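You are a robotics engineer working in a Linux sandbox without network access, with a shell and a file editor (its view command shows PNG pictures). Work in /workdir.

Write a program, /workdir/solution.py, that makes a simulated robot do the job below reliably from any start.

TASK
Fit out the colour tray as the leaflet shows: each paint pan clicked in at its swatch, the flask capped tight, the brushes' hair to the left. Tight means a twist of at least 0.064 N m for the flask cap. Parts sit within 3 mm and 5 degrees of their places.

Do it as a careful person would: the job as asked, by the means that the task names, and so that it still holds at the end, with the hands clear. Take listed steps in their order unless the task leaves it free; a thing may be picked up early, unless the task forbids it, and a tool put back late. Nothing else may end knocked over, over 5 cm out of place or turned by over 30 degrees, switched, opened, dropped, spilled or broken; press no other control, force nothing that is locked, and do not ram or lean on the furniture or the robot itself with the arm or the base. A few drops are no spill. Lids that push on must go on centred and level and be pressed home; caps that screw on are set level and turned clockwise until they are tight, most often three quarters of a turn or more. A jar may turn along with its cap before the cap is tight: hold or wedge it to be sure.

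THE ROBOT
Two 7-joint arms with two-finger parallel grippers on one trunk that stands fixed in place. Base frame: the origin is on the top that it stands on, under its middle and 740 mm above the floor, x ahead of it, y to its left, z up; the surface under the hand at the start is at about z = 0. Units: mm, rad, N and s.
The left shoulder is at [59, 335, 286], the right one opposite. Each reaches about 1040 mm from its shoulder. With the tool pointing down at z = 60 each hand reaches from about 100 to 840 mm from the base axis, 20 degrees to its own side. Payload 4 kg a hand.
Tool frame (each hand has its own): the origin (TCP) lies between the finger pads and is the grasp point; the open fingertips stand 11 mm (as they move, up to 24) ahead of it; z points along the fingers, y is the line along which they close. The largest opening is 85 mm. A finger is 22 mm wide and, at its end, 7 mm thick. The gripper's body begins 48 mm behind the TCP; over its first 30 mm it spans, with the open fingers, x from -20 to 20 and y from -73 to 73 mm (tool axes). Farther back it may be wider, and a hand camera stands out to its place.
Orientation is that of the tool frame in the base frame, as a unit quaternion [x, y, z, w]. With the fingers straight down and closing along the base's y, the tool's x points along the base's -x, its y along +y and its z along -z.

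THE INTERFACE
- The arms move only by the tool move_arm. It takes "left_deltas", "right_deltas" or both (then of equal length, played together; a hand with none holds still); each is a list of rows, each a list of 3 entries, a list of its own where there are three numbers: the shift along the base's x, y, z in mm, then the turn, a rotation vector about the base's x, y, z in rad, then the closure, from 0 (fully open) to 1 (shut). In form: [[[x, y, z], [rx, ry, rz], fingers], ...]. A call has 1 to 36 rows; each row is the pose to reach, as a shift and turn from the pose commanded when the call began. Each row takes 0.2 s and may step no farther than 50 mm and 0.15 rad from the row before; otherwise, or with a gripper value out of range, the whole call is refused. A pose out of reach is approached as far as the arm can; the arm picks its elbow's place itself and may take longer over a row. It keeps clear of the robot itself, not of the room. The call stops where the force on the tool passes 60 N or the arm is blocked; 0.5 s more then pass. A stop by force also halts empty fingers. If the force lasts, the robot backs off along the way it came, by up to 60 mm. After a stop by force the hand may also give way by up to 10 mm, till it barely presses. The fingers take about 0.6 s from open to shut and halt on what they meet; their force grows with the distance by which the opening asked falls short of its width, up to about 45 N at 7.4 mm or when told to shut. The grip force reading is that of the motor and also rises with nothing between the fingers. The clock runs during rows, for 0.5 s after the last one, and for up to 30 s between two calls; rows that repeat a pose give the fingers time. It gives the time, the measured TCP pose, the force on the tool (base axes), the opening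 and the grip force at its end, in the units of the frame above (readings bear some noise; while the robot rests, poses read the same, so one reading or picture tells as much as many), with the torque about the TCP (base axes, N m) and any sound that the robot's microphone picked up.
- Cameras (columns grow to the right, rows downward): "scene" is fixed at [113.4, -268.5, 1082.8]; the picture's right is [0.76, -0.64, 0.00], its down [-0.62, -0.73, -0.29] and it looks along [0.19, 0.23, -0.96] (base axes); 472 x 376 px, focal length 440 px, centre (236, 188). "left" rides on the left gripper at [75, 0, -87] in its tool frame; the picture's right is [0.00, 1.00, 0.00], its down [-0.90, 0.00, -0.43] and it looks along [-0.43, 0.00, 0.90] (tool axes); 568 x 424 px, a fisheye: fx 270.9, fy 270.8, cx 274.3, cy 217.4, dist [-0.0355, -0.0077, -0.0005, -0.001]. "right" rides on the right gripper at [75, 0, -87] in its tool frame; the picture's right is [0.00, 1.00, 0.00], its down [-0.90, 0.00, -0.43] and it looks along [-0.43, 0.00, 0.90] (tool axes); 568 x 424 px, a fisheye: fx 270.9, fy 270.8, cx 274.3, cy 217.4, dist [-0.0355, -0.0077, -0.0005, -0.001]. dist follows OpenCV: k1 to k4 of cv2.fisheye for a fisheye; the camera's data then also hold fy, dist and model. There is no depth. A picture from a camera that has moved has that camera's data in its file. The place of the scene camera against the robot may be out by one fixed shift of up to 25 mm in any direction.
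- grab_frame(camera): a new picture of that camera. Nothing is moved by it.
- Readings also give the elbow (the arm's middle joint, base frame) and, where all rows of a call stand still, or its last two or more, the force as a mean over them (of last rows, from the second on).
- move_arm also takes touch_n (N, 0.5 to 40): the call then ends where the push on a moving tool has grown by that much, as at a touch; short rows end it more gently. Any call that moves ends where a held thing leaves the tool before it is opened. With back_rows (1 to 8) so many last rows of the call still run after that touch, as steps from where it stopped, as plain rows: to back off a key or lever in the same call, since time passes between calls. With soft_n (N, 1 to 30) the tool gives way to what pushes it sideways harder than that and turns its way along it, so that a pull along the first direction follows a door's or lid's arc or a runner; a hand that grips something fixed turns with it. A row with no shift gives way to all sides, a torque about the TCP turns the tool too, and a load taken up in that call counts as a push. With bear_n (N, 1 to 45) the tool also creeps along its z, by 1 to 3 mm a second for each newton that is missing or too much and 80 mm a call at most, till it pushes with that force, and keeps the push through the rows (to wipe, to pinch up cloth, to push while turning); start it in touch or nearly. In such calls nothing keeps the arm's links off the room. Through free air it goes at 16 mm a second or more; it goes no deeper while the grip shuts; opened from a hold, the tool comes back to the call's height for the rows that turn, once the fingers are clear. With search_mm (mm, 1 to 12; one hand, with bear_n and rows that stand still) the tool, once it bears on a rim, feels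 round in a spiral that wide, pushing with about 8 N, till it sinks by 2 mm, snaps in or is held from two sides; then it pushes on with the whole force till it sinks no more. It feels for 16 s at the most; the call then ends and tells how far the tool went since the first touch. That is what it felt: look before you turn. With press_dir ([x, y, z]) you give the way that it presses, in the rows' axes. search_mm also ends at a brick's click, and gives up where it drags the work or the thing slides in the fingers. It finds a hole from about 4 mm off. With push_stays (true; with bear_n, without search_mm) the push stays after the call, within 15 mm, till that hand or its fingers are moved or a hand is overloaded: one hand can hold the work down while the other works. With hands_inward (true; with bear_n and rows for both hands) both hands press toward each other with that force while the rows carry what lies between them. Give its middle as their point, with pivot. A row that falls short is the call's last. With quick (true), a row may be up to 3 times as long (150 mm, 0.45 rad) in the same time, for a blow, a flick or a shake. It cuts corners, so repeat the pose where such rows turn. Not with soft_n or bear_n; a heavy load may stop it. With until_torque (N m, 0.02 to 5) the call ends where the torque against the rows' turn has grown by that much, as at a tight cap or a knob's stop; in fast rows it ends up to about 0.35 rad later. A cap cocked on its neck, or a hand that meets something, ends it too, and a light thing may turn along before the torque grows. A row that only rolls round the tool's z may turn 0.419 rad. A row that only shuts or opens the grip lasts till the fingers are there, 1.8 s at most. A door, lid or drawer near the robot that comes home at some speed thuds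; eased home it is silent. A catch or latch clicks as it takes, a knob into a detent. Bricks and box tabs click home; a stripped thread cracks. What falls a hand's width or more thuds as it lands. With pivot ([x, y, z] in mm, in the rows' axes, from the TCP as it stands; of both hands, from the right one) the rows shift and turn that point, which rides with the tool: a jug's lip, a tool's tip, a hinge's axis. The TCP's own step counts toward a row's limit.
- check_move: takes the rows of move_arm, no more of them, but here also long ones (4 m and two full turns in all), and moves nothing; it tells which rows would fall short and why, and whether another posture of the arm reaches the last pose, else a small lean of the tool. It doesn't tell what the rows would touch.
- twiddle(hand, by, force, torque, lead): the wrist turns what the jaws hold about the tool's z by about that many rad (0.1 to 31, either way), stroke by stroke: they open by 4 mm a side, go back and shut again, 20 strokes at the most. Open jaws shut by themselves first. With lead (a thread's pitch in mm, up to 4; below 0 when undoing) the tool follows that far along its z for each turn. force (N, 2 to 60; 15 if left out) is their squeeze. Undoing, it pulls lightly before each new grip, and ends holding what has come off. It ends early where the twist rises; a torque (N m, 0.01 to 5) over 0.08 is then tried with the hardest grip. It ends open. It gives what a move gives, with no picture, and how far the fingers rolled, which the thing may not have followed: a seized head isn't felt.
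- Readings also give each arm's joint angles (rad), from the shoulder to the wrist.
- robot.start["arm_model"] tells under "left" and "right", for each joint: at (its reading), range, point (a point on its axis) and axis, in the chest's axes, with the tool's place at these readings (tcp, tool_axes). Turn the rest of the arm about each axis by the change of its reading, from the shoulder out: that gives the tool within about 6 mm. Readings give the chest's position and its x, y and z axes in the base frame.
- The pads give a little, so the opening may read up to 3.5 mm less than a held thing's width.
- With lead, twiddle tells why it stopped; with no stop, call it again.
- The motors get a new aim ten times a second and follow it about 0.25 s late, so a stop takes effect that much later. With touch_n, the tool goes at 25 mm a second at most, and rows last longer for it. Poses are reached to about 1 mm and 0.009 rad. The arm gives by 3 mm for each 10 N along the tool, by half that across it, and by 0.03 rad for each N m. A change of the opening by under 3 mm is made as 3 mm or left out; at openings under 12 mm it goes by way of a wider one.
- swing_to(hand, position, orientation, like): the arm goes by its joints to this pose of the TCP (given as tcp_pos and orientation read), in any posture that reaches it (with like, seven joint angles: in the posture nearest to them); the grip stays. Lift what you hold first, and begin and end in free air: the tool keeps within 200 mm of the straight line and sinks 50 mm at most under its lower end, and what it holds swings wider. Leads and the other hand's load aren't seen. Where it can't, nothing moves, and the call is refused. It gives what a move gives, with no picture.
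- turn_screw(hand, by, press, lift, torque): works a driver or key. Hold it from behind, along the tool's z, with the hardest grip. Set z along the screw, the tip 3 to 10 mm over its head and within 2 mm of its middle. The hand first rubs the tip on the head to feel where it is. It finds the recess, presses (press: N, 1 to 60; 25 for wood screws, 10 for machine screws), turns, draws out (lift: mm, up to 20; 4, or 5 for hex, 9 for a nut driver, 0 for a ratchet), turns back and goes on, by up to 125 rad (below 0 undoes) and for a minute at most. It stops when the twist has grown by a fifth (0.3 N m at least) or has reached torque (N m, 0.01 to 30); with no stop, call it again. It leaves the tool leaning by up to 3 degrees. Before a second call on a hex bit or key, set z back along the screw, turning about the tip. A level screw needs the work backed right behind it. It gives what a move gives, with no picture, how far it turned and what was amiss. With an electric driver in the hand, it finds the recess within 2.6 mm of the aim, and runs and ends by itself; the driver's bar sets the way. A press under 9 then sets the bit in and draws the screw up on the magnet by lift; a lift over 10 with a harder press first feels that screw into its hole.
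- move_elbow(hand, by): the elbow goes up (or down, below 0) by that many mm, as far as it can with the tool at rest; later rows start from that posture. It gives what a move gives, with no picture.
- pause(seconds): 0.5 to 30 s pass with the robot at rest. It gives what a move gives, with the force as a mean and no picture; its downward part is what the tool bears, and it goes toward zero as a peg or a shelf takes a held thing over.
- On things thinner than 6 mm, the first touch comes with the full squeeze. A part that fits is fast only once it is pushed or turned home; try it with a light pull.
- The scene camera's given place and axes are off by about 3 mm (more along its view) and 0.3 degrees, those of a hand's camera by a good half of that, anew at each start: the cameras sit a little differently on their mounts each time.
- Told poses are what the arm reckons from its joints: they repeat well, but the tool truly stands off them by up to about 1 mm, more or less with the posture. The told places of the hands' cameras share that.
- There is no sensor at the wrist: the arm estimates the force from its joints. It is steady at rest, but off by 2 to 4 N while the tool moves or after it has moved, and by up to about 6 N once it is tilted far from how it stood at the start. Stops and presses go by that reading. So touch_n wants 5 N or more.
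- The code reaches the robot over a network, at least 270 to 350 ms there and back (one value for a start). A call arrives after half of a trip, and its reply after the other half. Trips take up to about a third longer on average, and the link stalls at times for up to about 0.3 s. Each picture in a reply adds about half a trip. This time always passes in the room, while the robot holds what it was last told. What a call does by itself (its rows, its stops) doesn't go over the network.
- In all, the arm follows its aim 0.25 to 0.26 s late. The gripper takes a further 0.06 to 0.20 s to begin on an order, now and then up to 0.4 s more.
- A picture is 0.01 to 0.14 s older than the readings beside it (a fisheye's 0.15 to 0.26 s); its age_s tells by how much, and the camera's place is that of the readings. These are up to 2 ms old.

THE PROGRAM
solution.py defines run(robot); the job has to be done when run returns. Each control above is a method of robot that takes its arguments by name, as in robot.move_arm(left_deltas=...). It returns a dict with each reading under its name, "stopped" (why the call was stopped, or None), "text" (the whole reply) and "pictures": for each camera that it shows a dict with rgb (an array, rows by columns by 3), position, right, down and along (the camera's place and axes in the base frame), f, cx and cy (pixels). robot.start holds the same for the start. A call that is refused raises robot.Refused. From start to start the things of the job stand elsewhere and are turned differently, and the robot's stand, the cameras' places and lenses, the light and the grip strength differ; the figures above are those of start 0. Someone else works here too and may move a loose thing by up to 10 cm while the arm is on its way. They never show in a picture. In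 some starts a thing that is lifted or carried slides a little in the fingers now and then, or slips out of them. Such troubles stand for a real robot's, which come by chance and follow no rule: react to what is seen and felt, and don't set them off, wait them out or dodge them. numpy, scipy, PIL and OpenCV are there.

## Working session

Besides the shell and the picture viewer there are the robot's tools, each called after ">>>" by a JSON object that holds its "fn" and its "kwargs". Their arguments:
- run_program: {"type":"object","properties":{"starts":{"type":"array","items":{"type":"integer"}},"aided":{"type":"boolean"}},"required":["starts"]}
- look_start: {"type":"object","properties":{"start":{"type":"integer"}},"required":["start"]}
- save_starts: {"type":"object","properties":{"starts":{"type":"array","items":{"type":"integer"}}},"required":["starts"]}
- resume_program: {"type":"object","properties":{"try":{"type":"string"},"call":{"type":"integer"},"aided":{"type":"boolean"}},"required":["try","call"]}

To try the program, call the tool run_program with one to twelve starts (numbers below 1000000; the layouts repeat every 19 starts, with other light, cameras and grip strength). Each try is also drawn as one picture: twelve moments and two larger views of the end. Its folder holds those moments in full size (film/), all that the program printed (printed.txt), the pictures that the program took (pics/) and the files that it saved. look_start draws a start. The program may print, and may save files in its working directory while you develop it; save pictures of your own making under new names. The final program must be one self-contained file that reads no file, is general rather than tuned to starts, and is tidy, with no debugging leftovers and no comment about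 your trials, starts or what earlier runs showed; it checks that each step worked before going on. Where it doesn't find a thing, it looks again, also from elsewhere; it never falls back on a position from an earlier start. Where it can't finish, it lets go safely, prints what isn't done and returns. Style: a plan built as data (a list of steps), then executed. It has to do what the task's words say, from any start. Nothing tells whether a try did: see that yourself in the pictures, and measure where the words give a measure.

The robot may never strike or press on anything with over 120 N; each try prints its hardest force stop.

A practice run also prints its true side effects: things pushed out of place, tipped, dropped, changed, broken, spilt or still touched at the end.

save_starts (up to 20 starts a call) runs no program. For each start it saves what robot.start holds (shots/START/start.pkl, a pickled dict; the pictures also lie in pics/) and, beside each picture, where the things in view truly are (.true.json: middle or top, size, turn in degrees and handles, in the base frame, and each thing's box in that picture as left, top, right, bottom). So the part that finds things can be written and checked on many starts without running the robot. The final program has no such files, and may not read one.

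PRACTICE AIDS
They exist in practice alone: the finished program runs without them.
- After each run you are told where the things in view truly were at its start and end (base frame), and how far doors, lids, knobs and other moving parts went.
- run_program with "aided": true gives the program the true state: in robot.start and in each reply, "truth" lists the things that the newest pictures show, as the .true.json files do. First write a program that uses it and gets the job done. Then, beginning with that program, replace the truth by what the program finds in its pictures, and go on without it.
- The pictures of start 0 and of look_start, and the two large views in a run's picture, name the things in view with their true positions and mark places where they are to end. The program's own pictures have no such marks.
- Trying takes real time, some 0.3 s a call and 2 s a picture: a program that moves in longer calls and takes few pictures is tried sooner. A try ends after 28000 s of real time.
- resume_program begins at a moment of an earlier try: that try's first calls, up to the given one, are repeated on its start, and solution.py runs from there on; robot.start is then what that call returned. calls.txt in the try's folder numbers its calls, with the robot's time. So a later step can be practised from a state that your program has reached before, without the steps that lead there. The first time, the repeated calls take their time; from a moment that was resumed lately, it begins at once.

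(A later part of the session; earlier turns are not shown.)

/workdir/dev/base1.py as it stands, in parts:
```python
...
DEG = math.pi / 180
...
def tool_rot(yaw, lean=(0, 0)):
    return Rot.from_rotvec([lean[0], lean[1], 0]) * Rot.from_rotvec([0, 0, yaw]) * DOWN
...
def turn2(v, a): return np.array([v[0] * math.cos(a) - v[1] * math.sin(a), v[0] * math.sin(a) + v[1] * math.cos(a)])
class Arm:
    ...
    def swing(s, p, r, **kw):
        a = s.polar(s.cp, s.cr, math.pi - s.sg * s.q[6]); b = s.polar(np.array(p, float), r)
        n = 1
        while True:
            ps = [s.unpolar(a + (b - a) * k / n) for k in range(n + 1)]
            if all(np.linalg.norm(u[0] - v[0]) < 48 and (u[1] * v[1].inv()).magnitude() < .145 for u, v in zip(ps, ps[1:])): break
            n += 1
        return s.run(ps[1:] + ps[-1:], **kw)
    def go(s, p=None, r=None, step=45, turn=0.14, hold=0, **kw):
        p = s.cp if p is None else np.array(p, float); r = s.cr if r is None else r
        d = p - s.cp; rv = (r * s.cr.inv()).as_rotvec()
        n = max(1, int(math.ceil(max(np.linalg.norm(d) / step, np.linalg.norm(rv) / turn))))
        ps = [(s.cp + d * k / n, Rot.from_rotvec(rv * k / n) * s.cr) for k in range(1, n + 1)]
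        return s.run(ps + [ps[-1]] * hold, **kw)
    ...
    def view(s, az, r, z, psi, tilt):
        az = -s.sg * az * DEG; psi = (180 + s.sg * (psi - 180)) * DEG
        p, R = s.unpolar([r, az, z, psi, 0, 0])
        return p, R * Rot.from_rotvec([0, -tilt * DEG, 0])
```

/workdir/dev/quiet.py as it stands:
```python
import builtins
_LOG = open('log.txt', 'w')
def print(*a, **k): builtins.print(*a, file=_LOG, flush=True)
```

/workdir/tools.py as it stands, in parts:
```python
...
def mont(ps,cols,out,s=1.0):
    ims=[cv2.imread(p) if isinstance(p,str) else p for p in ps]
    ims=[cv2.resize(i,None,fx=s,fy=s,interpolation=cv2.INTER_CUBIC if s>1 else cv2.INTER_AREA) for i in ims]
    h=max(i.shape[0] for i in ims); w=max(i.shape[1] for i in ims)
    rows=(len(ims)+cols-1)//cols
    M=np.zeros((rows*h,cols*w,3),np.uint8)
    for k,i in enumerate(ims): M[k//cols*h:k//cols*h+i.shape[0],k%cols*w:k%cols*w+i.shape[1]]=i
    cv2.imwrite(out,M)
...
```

```bash
cd /workdir && cat dev/e3.py dev/e4.py && cat dev/ba.py && cat dev/m1.py && python3 -c "
import json
d=json.load(open('shots/0/pics/000_scene.true.json')) if __import__('os').path.exists('shots/0/pics/000_scene.true.json') else None
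print(d)
"; ls shots/0 shots/0/pics
```

```text
def run(robot):
    t0 = time.time()
    R = Arm(robot, 'right'); L = Arm(robot, 'left')
    def elbow(A):
        if abs(A.swivel()) > 12:
            s0 = A.swivel(); r = robot.move_elbow(hand=A.side, by=150); A.take(r)
            print('elbow', r['time_s'], s0, A.swivel(), A.p, A.cp, A.q, [l for l in r['text'].split('\n') if not l.startswith(('left_', 'right_', 'chest', 'time_s'))])
    elbow(L); elbow(R)
    L.swing(*L.view(-5, 380, 240, 35, 0))
    for A in (R, L):
        for v in [(5, 390, 240, 35, -5), (10, 250, 190, 35, -25), (70, 260, 190, 35, -25), (40, 420, 240, 35, 0)]:
            A.swing(*A.view(*v)); A.look(); elbow(A)
        A.swing(*A.view(0, 380, 240, 35, 0))
    print(time.time() - t0)
def run(robot):
    R = Arm(robot, 'right'); L = Arm(robot, 'left')
    print(robot.start['truth'])
    T = {}
    for t in (robot.start['truth']['things'] if isinstance(robot.start['truth'], dict) else robot.start['truth']): T.setdefault(t['name'], t)
    L.swing(*L.view(-5, 380, 240, 35, 0))
    def around(A, p, specs):
        for yaw, tilt, z, back in specs:
            r = tool_rot(yaw * DEG) * Rot.from_rotvec([0, -tilt * DEG, 0])
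            q = np.array([p[0] + back * math.cos(yaw * DEG), p[1] + back * math.sin(yaw * DEG), z])
            A.swing([A.cp[0], A.cp[1], max(A.cp[2], 130)], A.cr); A.swing([q[0], q[1], max(z, 130)], r); A.go(q, r, hold=1); A.look()
    around(R, T['square water flask']['centre'], [(90, 0, 100, 40), (180, 0, 100, 0), (180, 25, 85, 20)])
    around(R, (245, -455), [(170, 0, 110, 0)])
    around(R, T['china mixing tile']['centre'], [(90, 0, 70, 40), (170, 0, 60, 0)])
    around(R, (490, -262), [(90, 0, 70, 40), (90, 25, 60, 10)])
    around(R, (500, -130), [(0 - 5, 0, 60, 30), (270, 0, 70, 30), (270, 25, 60, 0)])
    around(R, (280, -90), [(270, 0, 80, 30), (270, 30, 70, 0), (90, 30, 70, 0), (180, 0, 70, 30)])
    R.swing([R.cp[0], R.cp[1], 200], R.cr); R.swing(*R.view(0, 380, 240, 35, 0))
    around(L, T['pink paint pan']['centre'], [(30, 0, 70, 40), (30, 0, 50, 0), (120, 0, 60, 30), (210, 25, 50, 0)])
    L.swing([330, 60, 100], tool_rot(0)); L.go([360, -30, 70], hold=1)
    for g in (0, .3, .5, .6, .7, .8, 1):
        L.go(grip=g, hold=4); L.look()
import sys; sys.path.insert(0,'/workdir')
from tools import *
from scipy.optimize import least_squares
from scipy.spatial.transform import Rotation as Rot
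np.set_printoptions(precision=2,suppress=True,linewidth=200)
def corrected(pic,m):
    A=np.array([pic['right'],pic['down'],pic['along']]); d=dict(pic)
    d['position']=np.array(pic['position'])+m[:3]@A
    A=Rot.from_rotvec(m[3:6]/1000).as_matrix().T@A; d['right'],d['down'],d['along']=A
    if len(m)>6: d['f']=pic['f']*(1+m[6]/1000); d['fy']=pic['fy']*(1+m[6]/1000)
    return d
rects=[[-130.5+29*k,y,19.6,30.6] for y in (54,0) for k in range(6)]+[[63,59,35,35],[63,1,23,35],[96,-62,101,49],[0,0,308,184]]
rects+=[[-130.5+29*k,y,22,10] for y in (82,-24) for k in range(6)]
circ=[[124,59,33],[124,1,33]]
G0=np.r_[np.ravel(rects),np.ravel(circ)]; NR=len(rects)
def model(G):
    P=[];N=[];I=[]
    for i,(x,y,w,h) in enumerate(G[:NR*4].reshape(-1,4)):
        w0,h0=rects[i][2:]
        for nx,ny in((1,0),(-1,0),(0,1),(0,-1)):
            L=h0 if nx else w0; n=max(2,int(L/6)); t=np.linspace(-1,1,n)*(L/2-3)
            P.append(np.stack([x+nx*w/2+t*abs(ny),y+ny*h/2+t*abs(nx)],1)); N.append(np.tile([nx,ny],(n,1))*(-1 if i==15 else 1)); I+= [i]*n
    for j,(x,y,d) in enumerate(G[NR*4:].reshape(-1,3)):
        a=np.linspace(0,2*np.pi,16,endpoint=False); n=np.stack([np.cos(a),np.sin(a)],1); P.append([x,y]+n*d/2); N.append(n); I+=[NR+j]*16
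    return np.vstack(P),np.vstack(N),np.array(I)
def world(P,T):
    c,s=np.cos(T[2]),np.sin(T[2]); return np.c_[T[0]+P[:,0]*c-P[:,1]*s,T[1]+P[:,0]*s+P[:,1]*c,np.full(len(P),T[3])]
def edges(pic,G,T,r):
    P,N,I=model(G); uv=project(pic,world(P,T)); tg=project(pic,world(P+N[:,::-1]*[1,-1]*.5,T))-uv; o=project(pic,world(P+N*.5,T))-uv
    n=tg[:,::-1]*[1,-1]; n/=np.linalg.norm(n,axis=1)[:,None]; n*=np.sign((n*o).sum(1))[:,None]; sc=(n*o).sum(1)*2
    t=np.arange(-r-1,r+1.01,.25); q=(uv[:,None]+n[:,None]*t[:,None]).astype(np.float32)
    f=cv2.GaussianBlur(pic['rgb'].astype(np.float32).mean(2),(0,0),.6); pr=cv2.remap(f,q[...,0],q[...,1],cv2.INTER_CUBIC)
    g=pr[:,4:]-pr[:,:-4]; tt=t[2:-2]; k=np.clip(g.argmax(1),1,len(tt)-2); a=np.arange(len(k))
    y0,y1,y2=g[a,k-1],g[a,k],g[a,k+1]; d=tt[k]+.25*np.clip((y0-y2)/(2*(y0-2*y1+y2)-1e-9),-1,1)
    ok=(y1>10)&(abs(d)<r)&(sc>.8)&(uv[:,1]>4)&(np.hypot(uv[:,0]-274,uv[:,1]-217)<265)&((uv[:,1]<240)|((abs(uv[:,0]-274)<80)&(uv[:,1]<330)&pic['open']))
    return np.where(ok)[0],(uv+n*d[:,None])[ok],n[ok]
if __name__=='__main__':
    ps=[p for p in sorted(glob.glob('runs/009_start4/pics/*.png')) if 'scene' not in p][:22]
    pics=[loadpic(p) for p in ps]; side=[int('right' in p) for p in ps]
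    for p in pics: p['open']=True
    x=np.r_[346,-140,np.radians(-91),16,np.zeros(14),G0,np.zeros(3*len(pics))]
    x0=x.copy()
    def un(x): return x[:4],x[4:18].reshape(2,7),x[18:18+len(G0)],x[18+len(G0):].reshape(-1,3)
    for it,r in enumerate((5,5,4,3,3,2,2,1.5)):
        T,M,G,D=un(x); E=[edges(corrected(p,M[s]),G,T+np.r_[d[:2],0,d[2]],r) for p,s,d in zip(pics,side,D)]
        def res(x,full=False):
            T,M,G,D=un(x); P=model(G)[0]; out=[]
            for p,s,(i,uv,n),d in zip(pics,side,E,D): out.append(((project(corrected(p,M[s]),world(P[i],T+np.r_[d[:2],0,d[2]]))-uv)*n).sum(1))
            if full: return out
            return np.r_[np.concatenate(out),(G-G0)*(.02 if it else .3),G[60:62]*5,(G[1:21:4].sum()-G[5:25:4].sum())*5,M.ravel()*.03,D.ravel()*1.]
        nd=sum(len(e[0]) for e in E); r0=res(x); J=np.stack([(res(x+np.eye(len(x))[k]*1e-4)-r0)/1e-4 for k in range(len(x))],1); dx=np.zeros(len(x))
        for sc in (3,2,1,.6,.4,.3,.3):
            w=1/(1+((r0+J@dx)/sc)**2); w[nd:]=1; dx=-np.linalg.solve(J.T@(J*w[:,None]),J.T@(w*r0))
        x=x+dx
        rr=res(x,True); print(it,[len(a) for a in rr],np.median(abs(np.concatenate(rr))))
    T,M,G,D=un(x); print(T,np.degrees(T[2])); print(M); print(G[:NR*4].reshape(-1,4)); print(G[NR*4:]); print(D.T)
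    pickle.dump((T,M,G,D,ps),open('ba009.pkl','wb'))
from ba import *
T,M,G,D,ps=pickle.load(open('ba009.pkl','rb'))
pics=[corrected(loadpic(p),M[int('right' in p)]) for p in ps]
def vert(pic,c,yaw,w,h,s,z0):
    a=np.radians(yaw); X,Z=np.meshgrid((np.arange(int(w*s))+.5)/s-w/2,z0+h/2-(np.arange(int(h*s))+.5)/s)
    uv=project(pic,np.stack([c[0]+X*np.cos(a),c[1]+X*np.sin(a),Z],-1)).astype(np.float32)
    return cv2.remap(pic['rgb'],uv[...,0],uv[...,1],cv2.INTER_CUBIC)
def W(x,y,k): return world(np.array([[x,y]]),T+np.r_[D[k,:2],0,D[k,2]])[0]
yaw=np.degrees(T[2])
def g(im,w,h,s=7,st=5):
    im=im[:,:,::-1].copy()
    for x in range(-int(w/2//st)*st,int(w/2)+1,st):
        u=int((x+w/2)*s); ov=im.copy(); cv2.line(ov,(u,0),(u,im.shape[0]),(0,200,0),1); im=cv2.addWeighted(ov,.3,im,.7,0)
        if x%10==0: cv2.putText(im,str(x),(u-10,12),0,.4,(255,0,255),1)
    for y in range(-int(h/2//st)*st,int(h/2)+1,st):
        v=int((h/2-y)*s); ov=im.copy(); cv2.line(ov,(0,v),(im.shape[1],v),(0,200,0),1); im=cv2.addWeighted(ov,.3,im,.7,0)
        if y%10==0: cv2.putText(im,str(y),(0,v+4),0,.4,(255,0,255),1)
    return im
if __name__=='__main__':
    ims=[g(ortho(pics[16],W(-50,-60,16),yaw,34,120,70,7),120,70),g(ortho(pics[21],W(-50,-60,21),yaw,34,120,70,7),120,70),
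      g(vert(pics[14],W(-93,-60,14),yaw+90,120,40,7,20),120,40),g(vert(pics[15],W(-5,-60,15),yaw+90,120,40,7,20),120,40)]
    mont([np.vstack([ims[0],ims[2]]),np.vstack([ims[1],ims[3]])],2,'v/a.png')
    ims=[g(ortho(pics[k],(500,-130),-90,16.5,170,70,7),170,70) for k in (10,11)]
    mont(ims,1,'v/b.png')
{'time_s': 0.0, 'things': [{'name': 'colour tray', 'centre': [332.0, -65.0, 17.0], 'size': [316.0, 194.0, 34.0], 'yaw': -90.0, 'tilt': 0, 'foot_top_z': [0.0, 34.0], 'box': [175, 135, 314, 274]}, {'name': 'square water flask', 'centre': [259.0, -341.0, 26.0], 'size': [34.0, 34.0, 52.0], 'yaw': -76.0, 'tilt': 0, 'foot_top_z': [0.0, 52.0], 'box': [286, 296, 307, 317]}, {'name': 'brass dipper cup', 'centre': [451.0, -264.0, 14.0], 'size': [36.0, 36.0, 28.0], 'yaw': -44.0, 'tilt': 0, 'foot_top_z': [0.0, 28.0], 'box': [325, 222, 341, 238]}, {'name': 'brass dipper cup', 'centre': [146.0, -268.0, 14.0], 'size': [36.0, 36.0, 28.0], 'yaw': -165.0, 'tilt': 0, 'foot_top_z': [0.0, 28.0], 'box': [231, 306, 247, 323]}, {'name': 'putty eraser', 'centre': [181.0, -158.0, 8.0], 'size': [22.0, 34.0, 16.0], 'yaw': -20.0, 'tilt': 0, 'foot_top_z': [0.0, 16.0], 'box': [215, 260, 227, 277]}, {'name': 'china mixing tile', 'centre': [487.0, -407.0, 8.0], 'size': [100.0, 48.0, 15.0], 'yaw': -135.0, 'tilt': 0, 'foot_top_z': [0.0, 15.0], 'box': [373, 244, 394, 287]}, {'name': 'red pocket brush', 'centre': [512.0, -81.0, 16.0], 'size': [150.0, 9.0, 9.0], 'yaw': -86.0, 'tilt': 9, 'foot_top_z': [11.0, 22.0], 'box': [280, 143, 322, 182]}, {'name': 'blue pocket brush', 'centre': [475.0, -83.0, 16.0], 'size': [150.0, 9.0, 9.0], 'yaw': -86.0, 'tilt': 9, 'foot_top_z': [11.0, 22.0], 'box': [269, 151, 313, 192]}, {'name': 'yellow paint pan', 'centre': [392.0, 165.0, 6.0], 'size': [19.0, 30.0, 11.0], 'yaw': -83.0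, 'tilt': 0, 'foot_top_z': [0.0, 11.0], 'box': [199, 118, 212, 131]}, {'name': 'orange paint pan', 'centre': [120.0, 162.0, 6.0], 'size': [19.0, 30.0, 11.0], 'yaw': 12.0, 'tilt': 0, 'foot_top_z': [0.0, 11.0], 'box': [116, 181, 130, 194]}, {'name': 'red paint pan', 'centre': [510.0, 104.0, 6.0], 'size': [19.0, 30.0, 11.0], 'yaw': 114.0, 'tilt': 0, 'foot_top_z': [0.0, 11.0], 'box': [248, 108, 259, 121]}, {'name': 'pink paint pan', 'centre': [262.0, 128.0, 6.0], 'size': [19.0, 30.0, 11.0], 'yaw': -79.0, 'tilt': 0, 'foot_top_z': [0.0, 11.0], 'box': [168, 157, 182, 170]}, {'name': 'purple paint pan', 'centre': [392.0, 247.0, 6.0], 'size': [19.0, 30.0, 11.0], 'yaw': 70.0, 'tilt': 0, 'foot_top_z': [0.0, 11.0], 'box': [180, 98, 192, 109]}, {'name': 'blue paint pan', 'centre': [107.0, 107.0, 6.0], 'size': [19.0, 30.0, 11.0], 'yaw': -91.0, 'tilt': 0, 'foot_top_z': [0.0, 11.0], 'box': [125, 200, 139, 213]}, {'name': 'teal paint pan', 'centre': [238.0, 247.0, 6.0], 'size': [19.0, 30.0, 11.0], 'yaw': 172.0, 'tilt': 0, 'foot_top_z': [0.0, 11.0], 'box': [135, 130, 146, 144]}, {'name': 'green paint pan', 'centre': [493.0, 203.0, 6.0], 'size': [19.0, 30.0, 11.0], 'yaw': -136.0, 'tilt': 0, 'foot_top_z': [0.0, 11.0], 'box': [219, 89, 231, 98]}]}
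shots/0:
pics
start.pkl

shots/0/pics:
000_left.json
000_left.png
000_left.true.json
000_right.json
000_right.png
000_right.true.json
000_scene.json
000_scene.png
000_scene.true.json
```

View /workdir/start0/pics/000_scene.png

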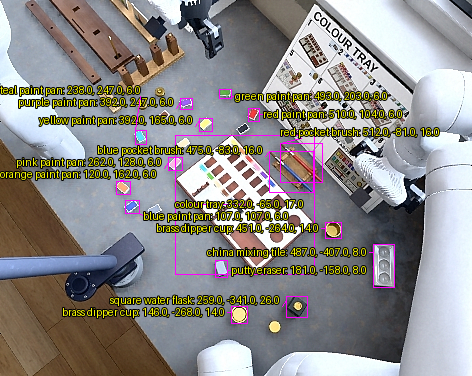

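```bash
cd /workdir && ls runs runs/007_start0 runs/007_start0/pics && python3 -c "
from tools import *
ps=sorted(glob.glob('runs/007_start0/pics/*.png'))
ps=[p for p in ps if 'scene' not in p]
mont(ps,4,'v/a.png',0.85)
print(ps)
"
```

```text
runs:
002_start18
003_start18
004_start4
005_start12
005_start2
006_start12
006_start2
007_start0
007_start1
007_start3
007_start4
007_start5
007_start6
007_start7
007_start8
007_start9
008_start10
008_start11
008_start13
008_start14
008_start15
008_start16
008_start17
008_start18
009_start4

runs/007_start0:
calls.txt
film
film.png
log.txt
pics
printed.txt
solution.py

runs/007_start0/pics:
000_left.json
000_left.png
000_right.json
000_right.png
000_scene.json
000_scene.png
006_right.json
006_right.png
008_right.json
008_right.png
011_right.json
011_right.png
014_right.json
014_right.png
018_left.json
018_left.png
020_left.json
020_left.png
024_left.json
024_left.png
028_left.json
028_left.png
['runs/007_start0/pics/000_left.png', 'runs/007_start0/pics/000_right.png', 'runs/007_start0/pics/006_right.png', 'runs/007_start0/pics/008_right.png', 'runs/007_start0/pics/011_right.png', 'runs/007_start0/pics/014_right.png', 'runs/007_start0/pics/018_left.png', 'runs/007_start0/pics/020_left.png', 'runs/007_start0/pics/024_left.png', 'runs/007_start0/pics/028_left.png']
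```

View /workdir/v/a.png

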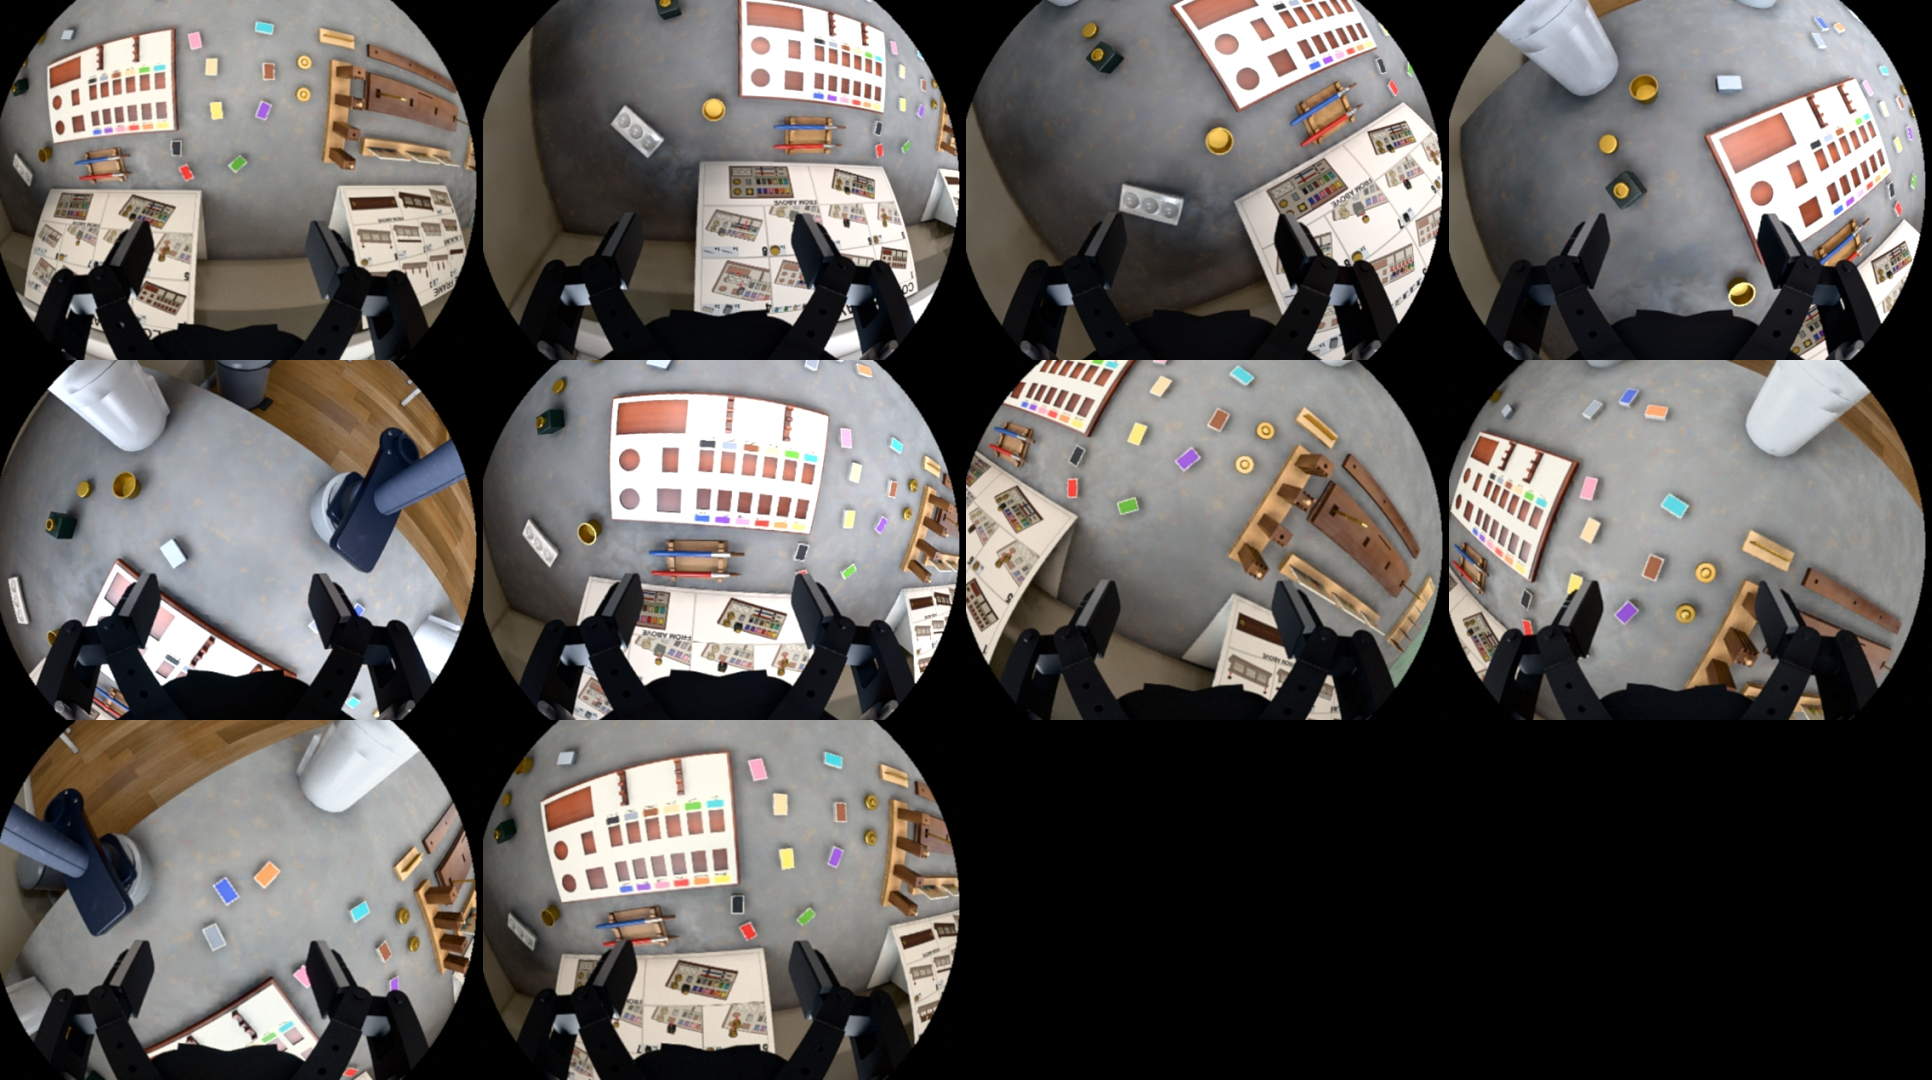

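```bash
cd /workdir && cat > dev/e5.py <<'EOF'
def run(robot):
    R = Arm(robot, 'right'); L = Arm(robot, 'left')
    T = {}
    for t in (robot.start['truth']['things'] if isinstance(robot.start['truth'], dict) else robot.start['truth']): T.setdefault(t['name'], t)
    tr = T['colour tray']; ty = tr['yaw'] * DEG
    def W(x, y): return np.array(tr['centre'][:2]) + turn2((x, y), ty)
    def truth(name):
        r = robot.grab_frame(camera='left'); t = r['truth']; t = t['things'] if isinstance(t, dict) else t
        print('   TRUTH', [x for x in t if name in x['name'] or 'tray' in x['name']])
    R.swing(*R.view(0, 380, 240, 35, 0))
    for name, k, y, off, mode in [('pink', 3, 55, (0, 0), 0), ('yellow', 0, 55, (1.5, 0), 0), ('purple', 4, 55, (0, 1.5), 0), ('teal', 0, 1, (2.5, 2.5), 1)]:
        t = T[name + ' paint pan']; p = t['centre']; yaw = (t['yaw'] % 180) * DEG
        if yaw < 20 * DEG: yaw += math.pi
        L.swing([p[0], p[1], 90], tool_rot(yaw), grip=.4); L.go([p[0], p[1], 28.5], hold=1)
        L.go(grip=.75, hold=3); print(L.last['left_grasp_force'])
        L.go([p[0], p[1], 80]); truth(name)
        w = W(-132 + 29 * k + off[0], y + off[1])
        L.swing([w[0], w[1], 80], tool_rot(ty % math.pi)); L.go([w[0], w[1], 52], hold=1); truth(name)
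        L.go([w[0], w[1], 36], step=1.5, touch_n=6); truth(name)
        L.go(hold=6, bear_n=20, **({'search_mm': 4} if mode else {})); print(L.last['text']); truth(name)
        L.cp = L.p.copy()
        L.go(grip=.5, hold=2); L.go([w[0], w[1], 80]); truth(name)
        L.go(grip=1, hold=3); L.go([w[0], w[1], 56]); L.go([w[0], w[1], 40], step=1.5, touch_n=6); L.go(hold=8, bear_n=30); L.cp = L.p.copy(); L.go([w[0], w[1], 80]); truth(name)
    for g in (1, .65, .45, 0):
        L.swing([330, 200, 40], tool_rot(90 * DEG), grip=g); L.go([330, 200, 0], step=2, touch_n=6); L.go(hold=4); L.go([330, 200, 50])
    w = W(-50, 28)
    L.swing([330, 200, 80], tool_rot(90 * DEG), grip=1); w = W(-130, -60)
    L.swing([w[0], w[1], 80], tool_rot(90 * DEG), grip=1); L.go([w[0], w[1], 50]); L.go([w[0], w[1], 30], step=2, touch_n=6); L.go(hold=4); L.go([w[0], w[1], 150])
EOF
cat dev/quiet.py dev/base1.py dev/e5.py > solution.py; python3 -c "
import json,glob
for n in range(19):
    d=json.load(open(f'shots/{n}/pics/000_scene.true.json'))['things']; print(n,[ (t['centre'],t['yaw'],t['foot_top_z']) for t in d if 'tray' in t['name']], len(d))
"
```

```text
0 [([332.0, -65.0, 17.0], -90.0, [0.0, 34.0])] 16
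1 [([338.0, 20.0, 17.0], -90.0, [0.0, 34.0])] 16
2 [([338.0, 114.0, 17.0], -94.0, [0.0, 34.0])] 16
3 [([345.0, -6.0, 17.0], -88.0, [0.0, 34.0])] 16
4 [([346.0, -140.0, 17.0], -91.0, [0.0, 34.0])] 16
5 [([238.0, -30.0, 17.0], -90.0, [0.0, 34.0])] 16
6 [([344.0, 29.0, 17.0], -88.0, [0.0, 34.0])] 16
7 [([241.0, -28.0, 17.0], 180.0, [0.0, 34.0])] 16
8 [([338.0, 20.0, 17.0], -90.0, [0.0, 34.0])] 16
9 [([340.0, -95.0, 17.0], 89.0, [0.0, 34.0])] 16
10 [([331.0, -150.0, 17.0], -92.0, [0.0, 34.0])] 16
11 [([259.0, -21.0, 17.0], 1.0, [0.0, 34.0])] 16
12 [([242.0, -96.0, 17.0], -90.0, [0.0, 34.0])] 16
13 [([320.0, 11.0, 17.0], -85.0, [0.0, 34.0])] 16
14 [([347.0, -72.0, 17.0], -90.0, [0.0, 34.0])] 16
15 [([308.0, -96.0, 17.0], -93.0, [0.0, 34.0])] 16
16 [([346.0, 24.0, 17.0], -90.0, [0.0, 34.0])] 16
17 [([338.0, -80.0, 17.0], -90.0, [0.0, 34.0])] 16
18 [([344.0, -89.0, 17.0], -89.0, [0.0, 34.0])] 16
```

>>> {"fn": "run_program", "kwargs": {"starts": [0], "aided": true}}

```text
start 0: the program ran to its end; ended at 175 s after 107 calls; force stops 2, the hardest at 60 N; side effects: none; picture: runs/010_start0/film.png
truly, at the start (base frame, mm): colour tray middle [332.0, -65.0, 17.0], turned -90.0 degrees; square water flask middle [259.0, -341.0, 26.0], turned -76.0 degrees; brass dipper cup middle [451.0, -264.0, 14.0], turned -44.0 degrees; brass dipper cup middle [146.0, -268.0, 14.0], turned -165.0 degrees; putty eraser middle [181.0, -158.0, 8.0], turned -20.0 degrees; china mixing tile middle [487.0, -407.0, 8.0], turned -135.0 degrees; red pocket brush middle [512.0, -81.0, 16.0], turned -86.0 degrees; blue pocket brush middle [475.0, -83.0, 16.0], turned -86.0 degrees; yellow paint pan middle [392.0, 165.0, 6.0], turned -83.0 degrees; orange paint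 pan middle [120.0, 162.0, 6.0], turned 12.0 degrees; red paint pan middle [510.0, 104.0, 6.0], turned 114.0 degrees; pink paint pan middle [262.0, 128.0, 6.0], turned -79.0 degrees; purple paint pan middle [392.0, 247.0, 6.0], turned 70.0 degrees; blue paint pan middle [107.0, 107.0, 6.0], turned -91.0 degrees; teal paint pan middle [238.0, 247.0, 6.0], turned 172.0 degrees; green paint pan middle [493.0, 203.0, 6.0], turned -136.0 degrees
truly, at the end (base frame, mm): colour tray middle [330.0, -83.0, 17.0], turned -89.0 degrees; square water flask middle [259.0, -341.0, 26.0], turned -76.0 degrees; brass dipper cup middle [451.0, -264.0, 14.0], turned -44.0 degrees; brass dipper cup middle [146.0, -268.0, 14.0], turned -165.0 degrees; putty eraser middle [181.0, -158.0, 8.0], turned -20.0 degrees; china mixing tile middle [487.0, -407.0, 8.0], turned -135.0 degrees; red pocket brush middle [512.0, -81.0, 16.0], turned -86.0 degrees; blue pocket brush middle [475.0, -83.0, 16.0], turned -86.0 degrees; yellow paint pan middle [382.0, 50.0, 21.0], turned -89.0 degrees; orange paint pan middle [120.0, 162.0, 6.0], turned 12.0 degrees; red paint pan middle [510.0, 104.0, 6.0], turned 114.0 degrees; pink paint pan middle [384.0, -37.0, 20.0], turned -89.0 degrees; purple paint pan middle [387.0, -66.0, 22.0], turned 90.0 degrees; blue paint pan middle [107.0, 107.0, 6.0], turned -91.0 degrees; teal paint pan middle [238.0, 247.0, 6.0], turned 172.0 degrees; green paint pan middle [493.0, 203.0, 6.0], turned -136.0 degrees
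```

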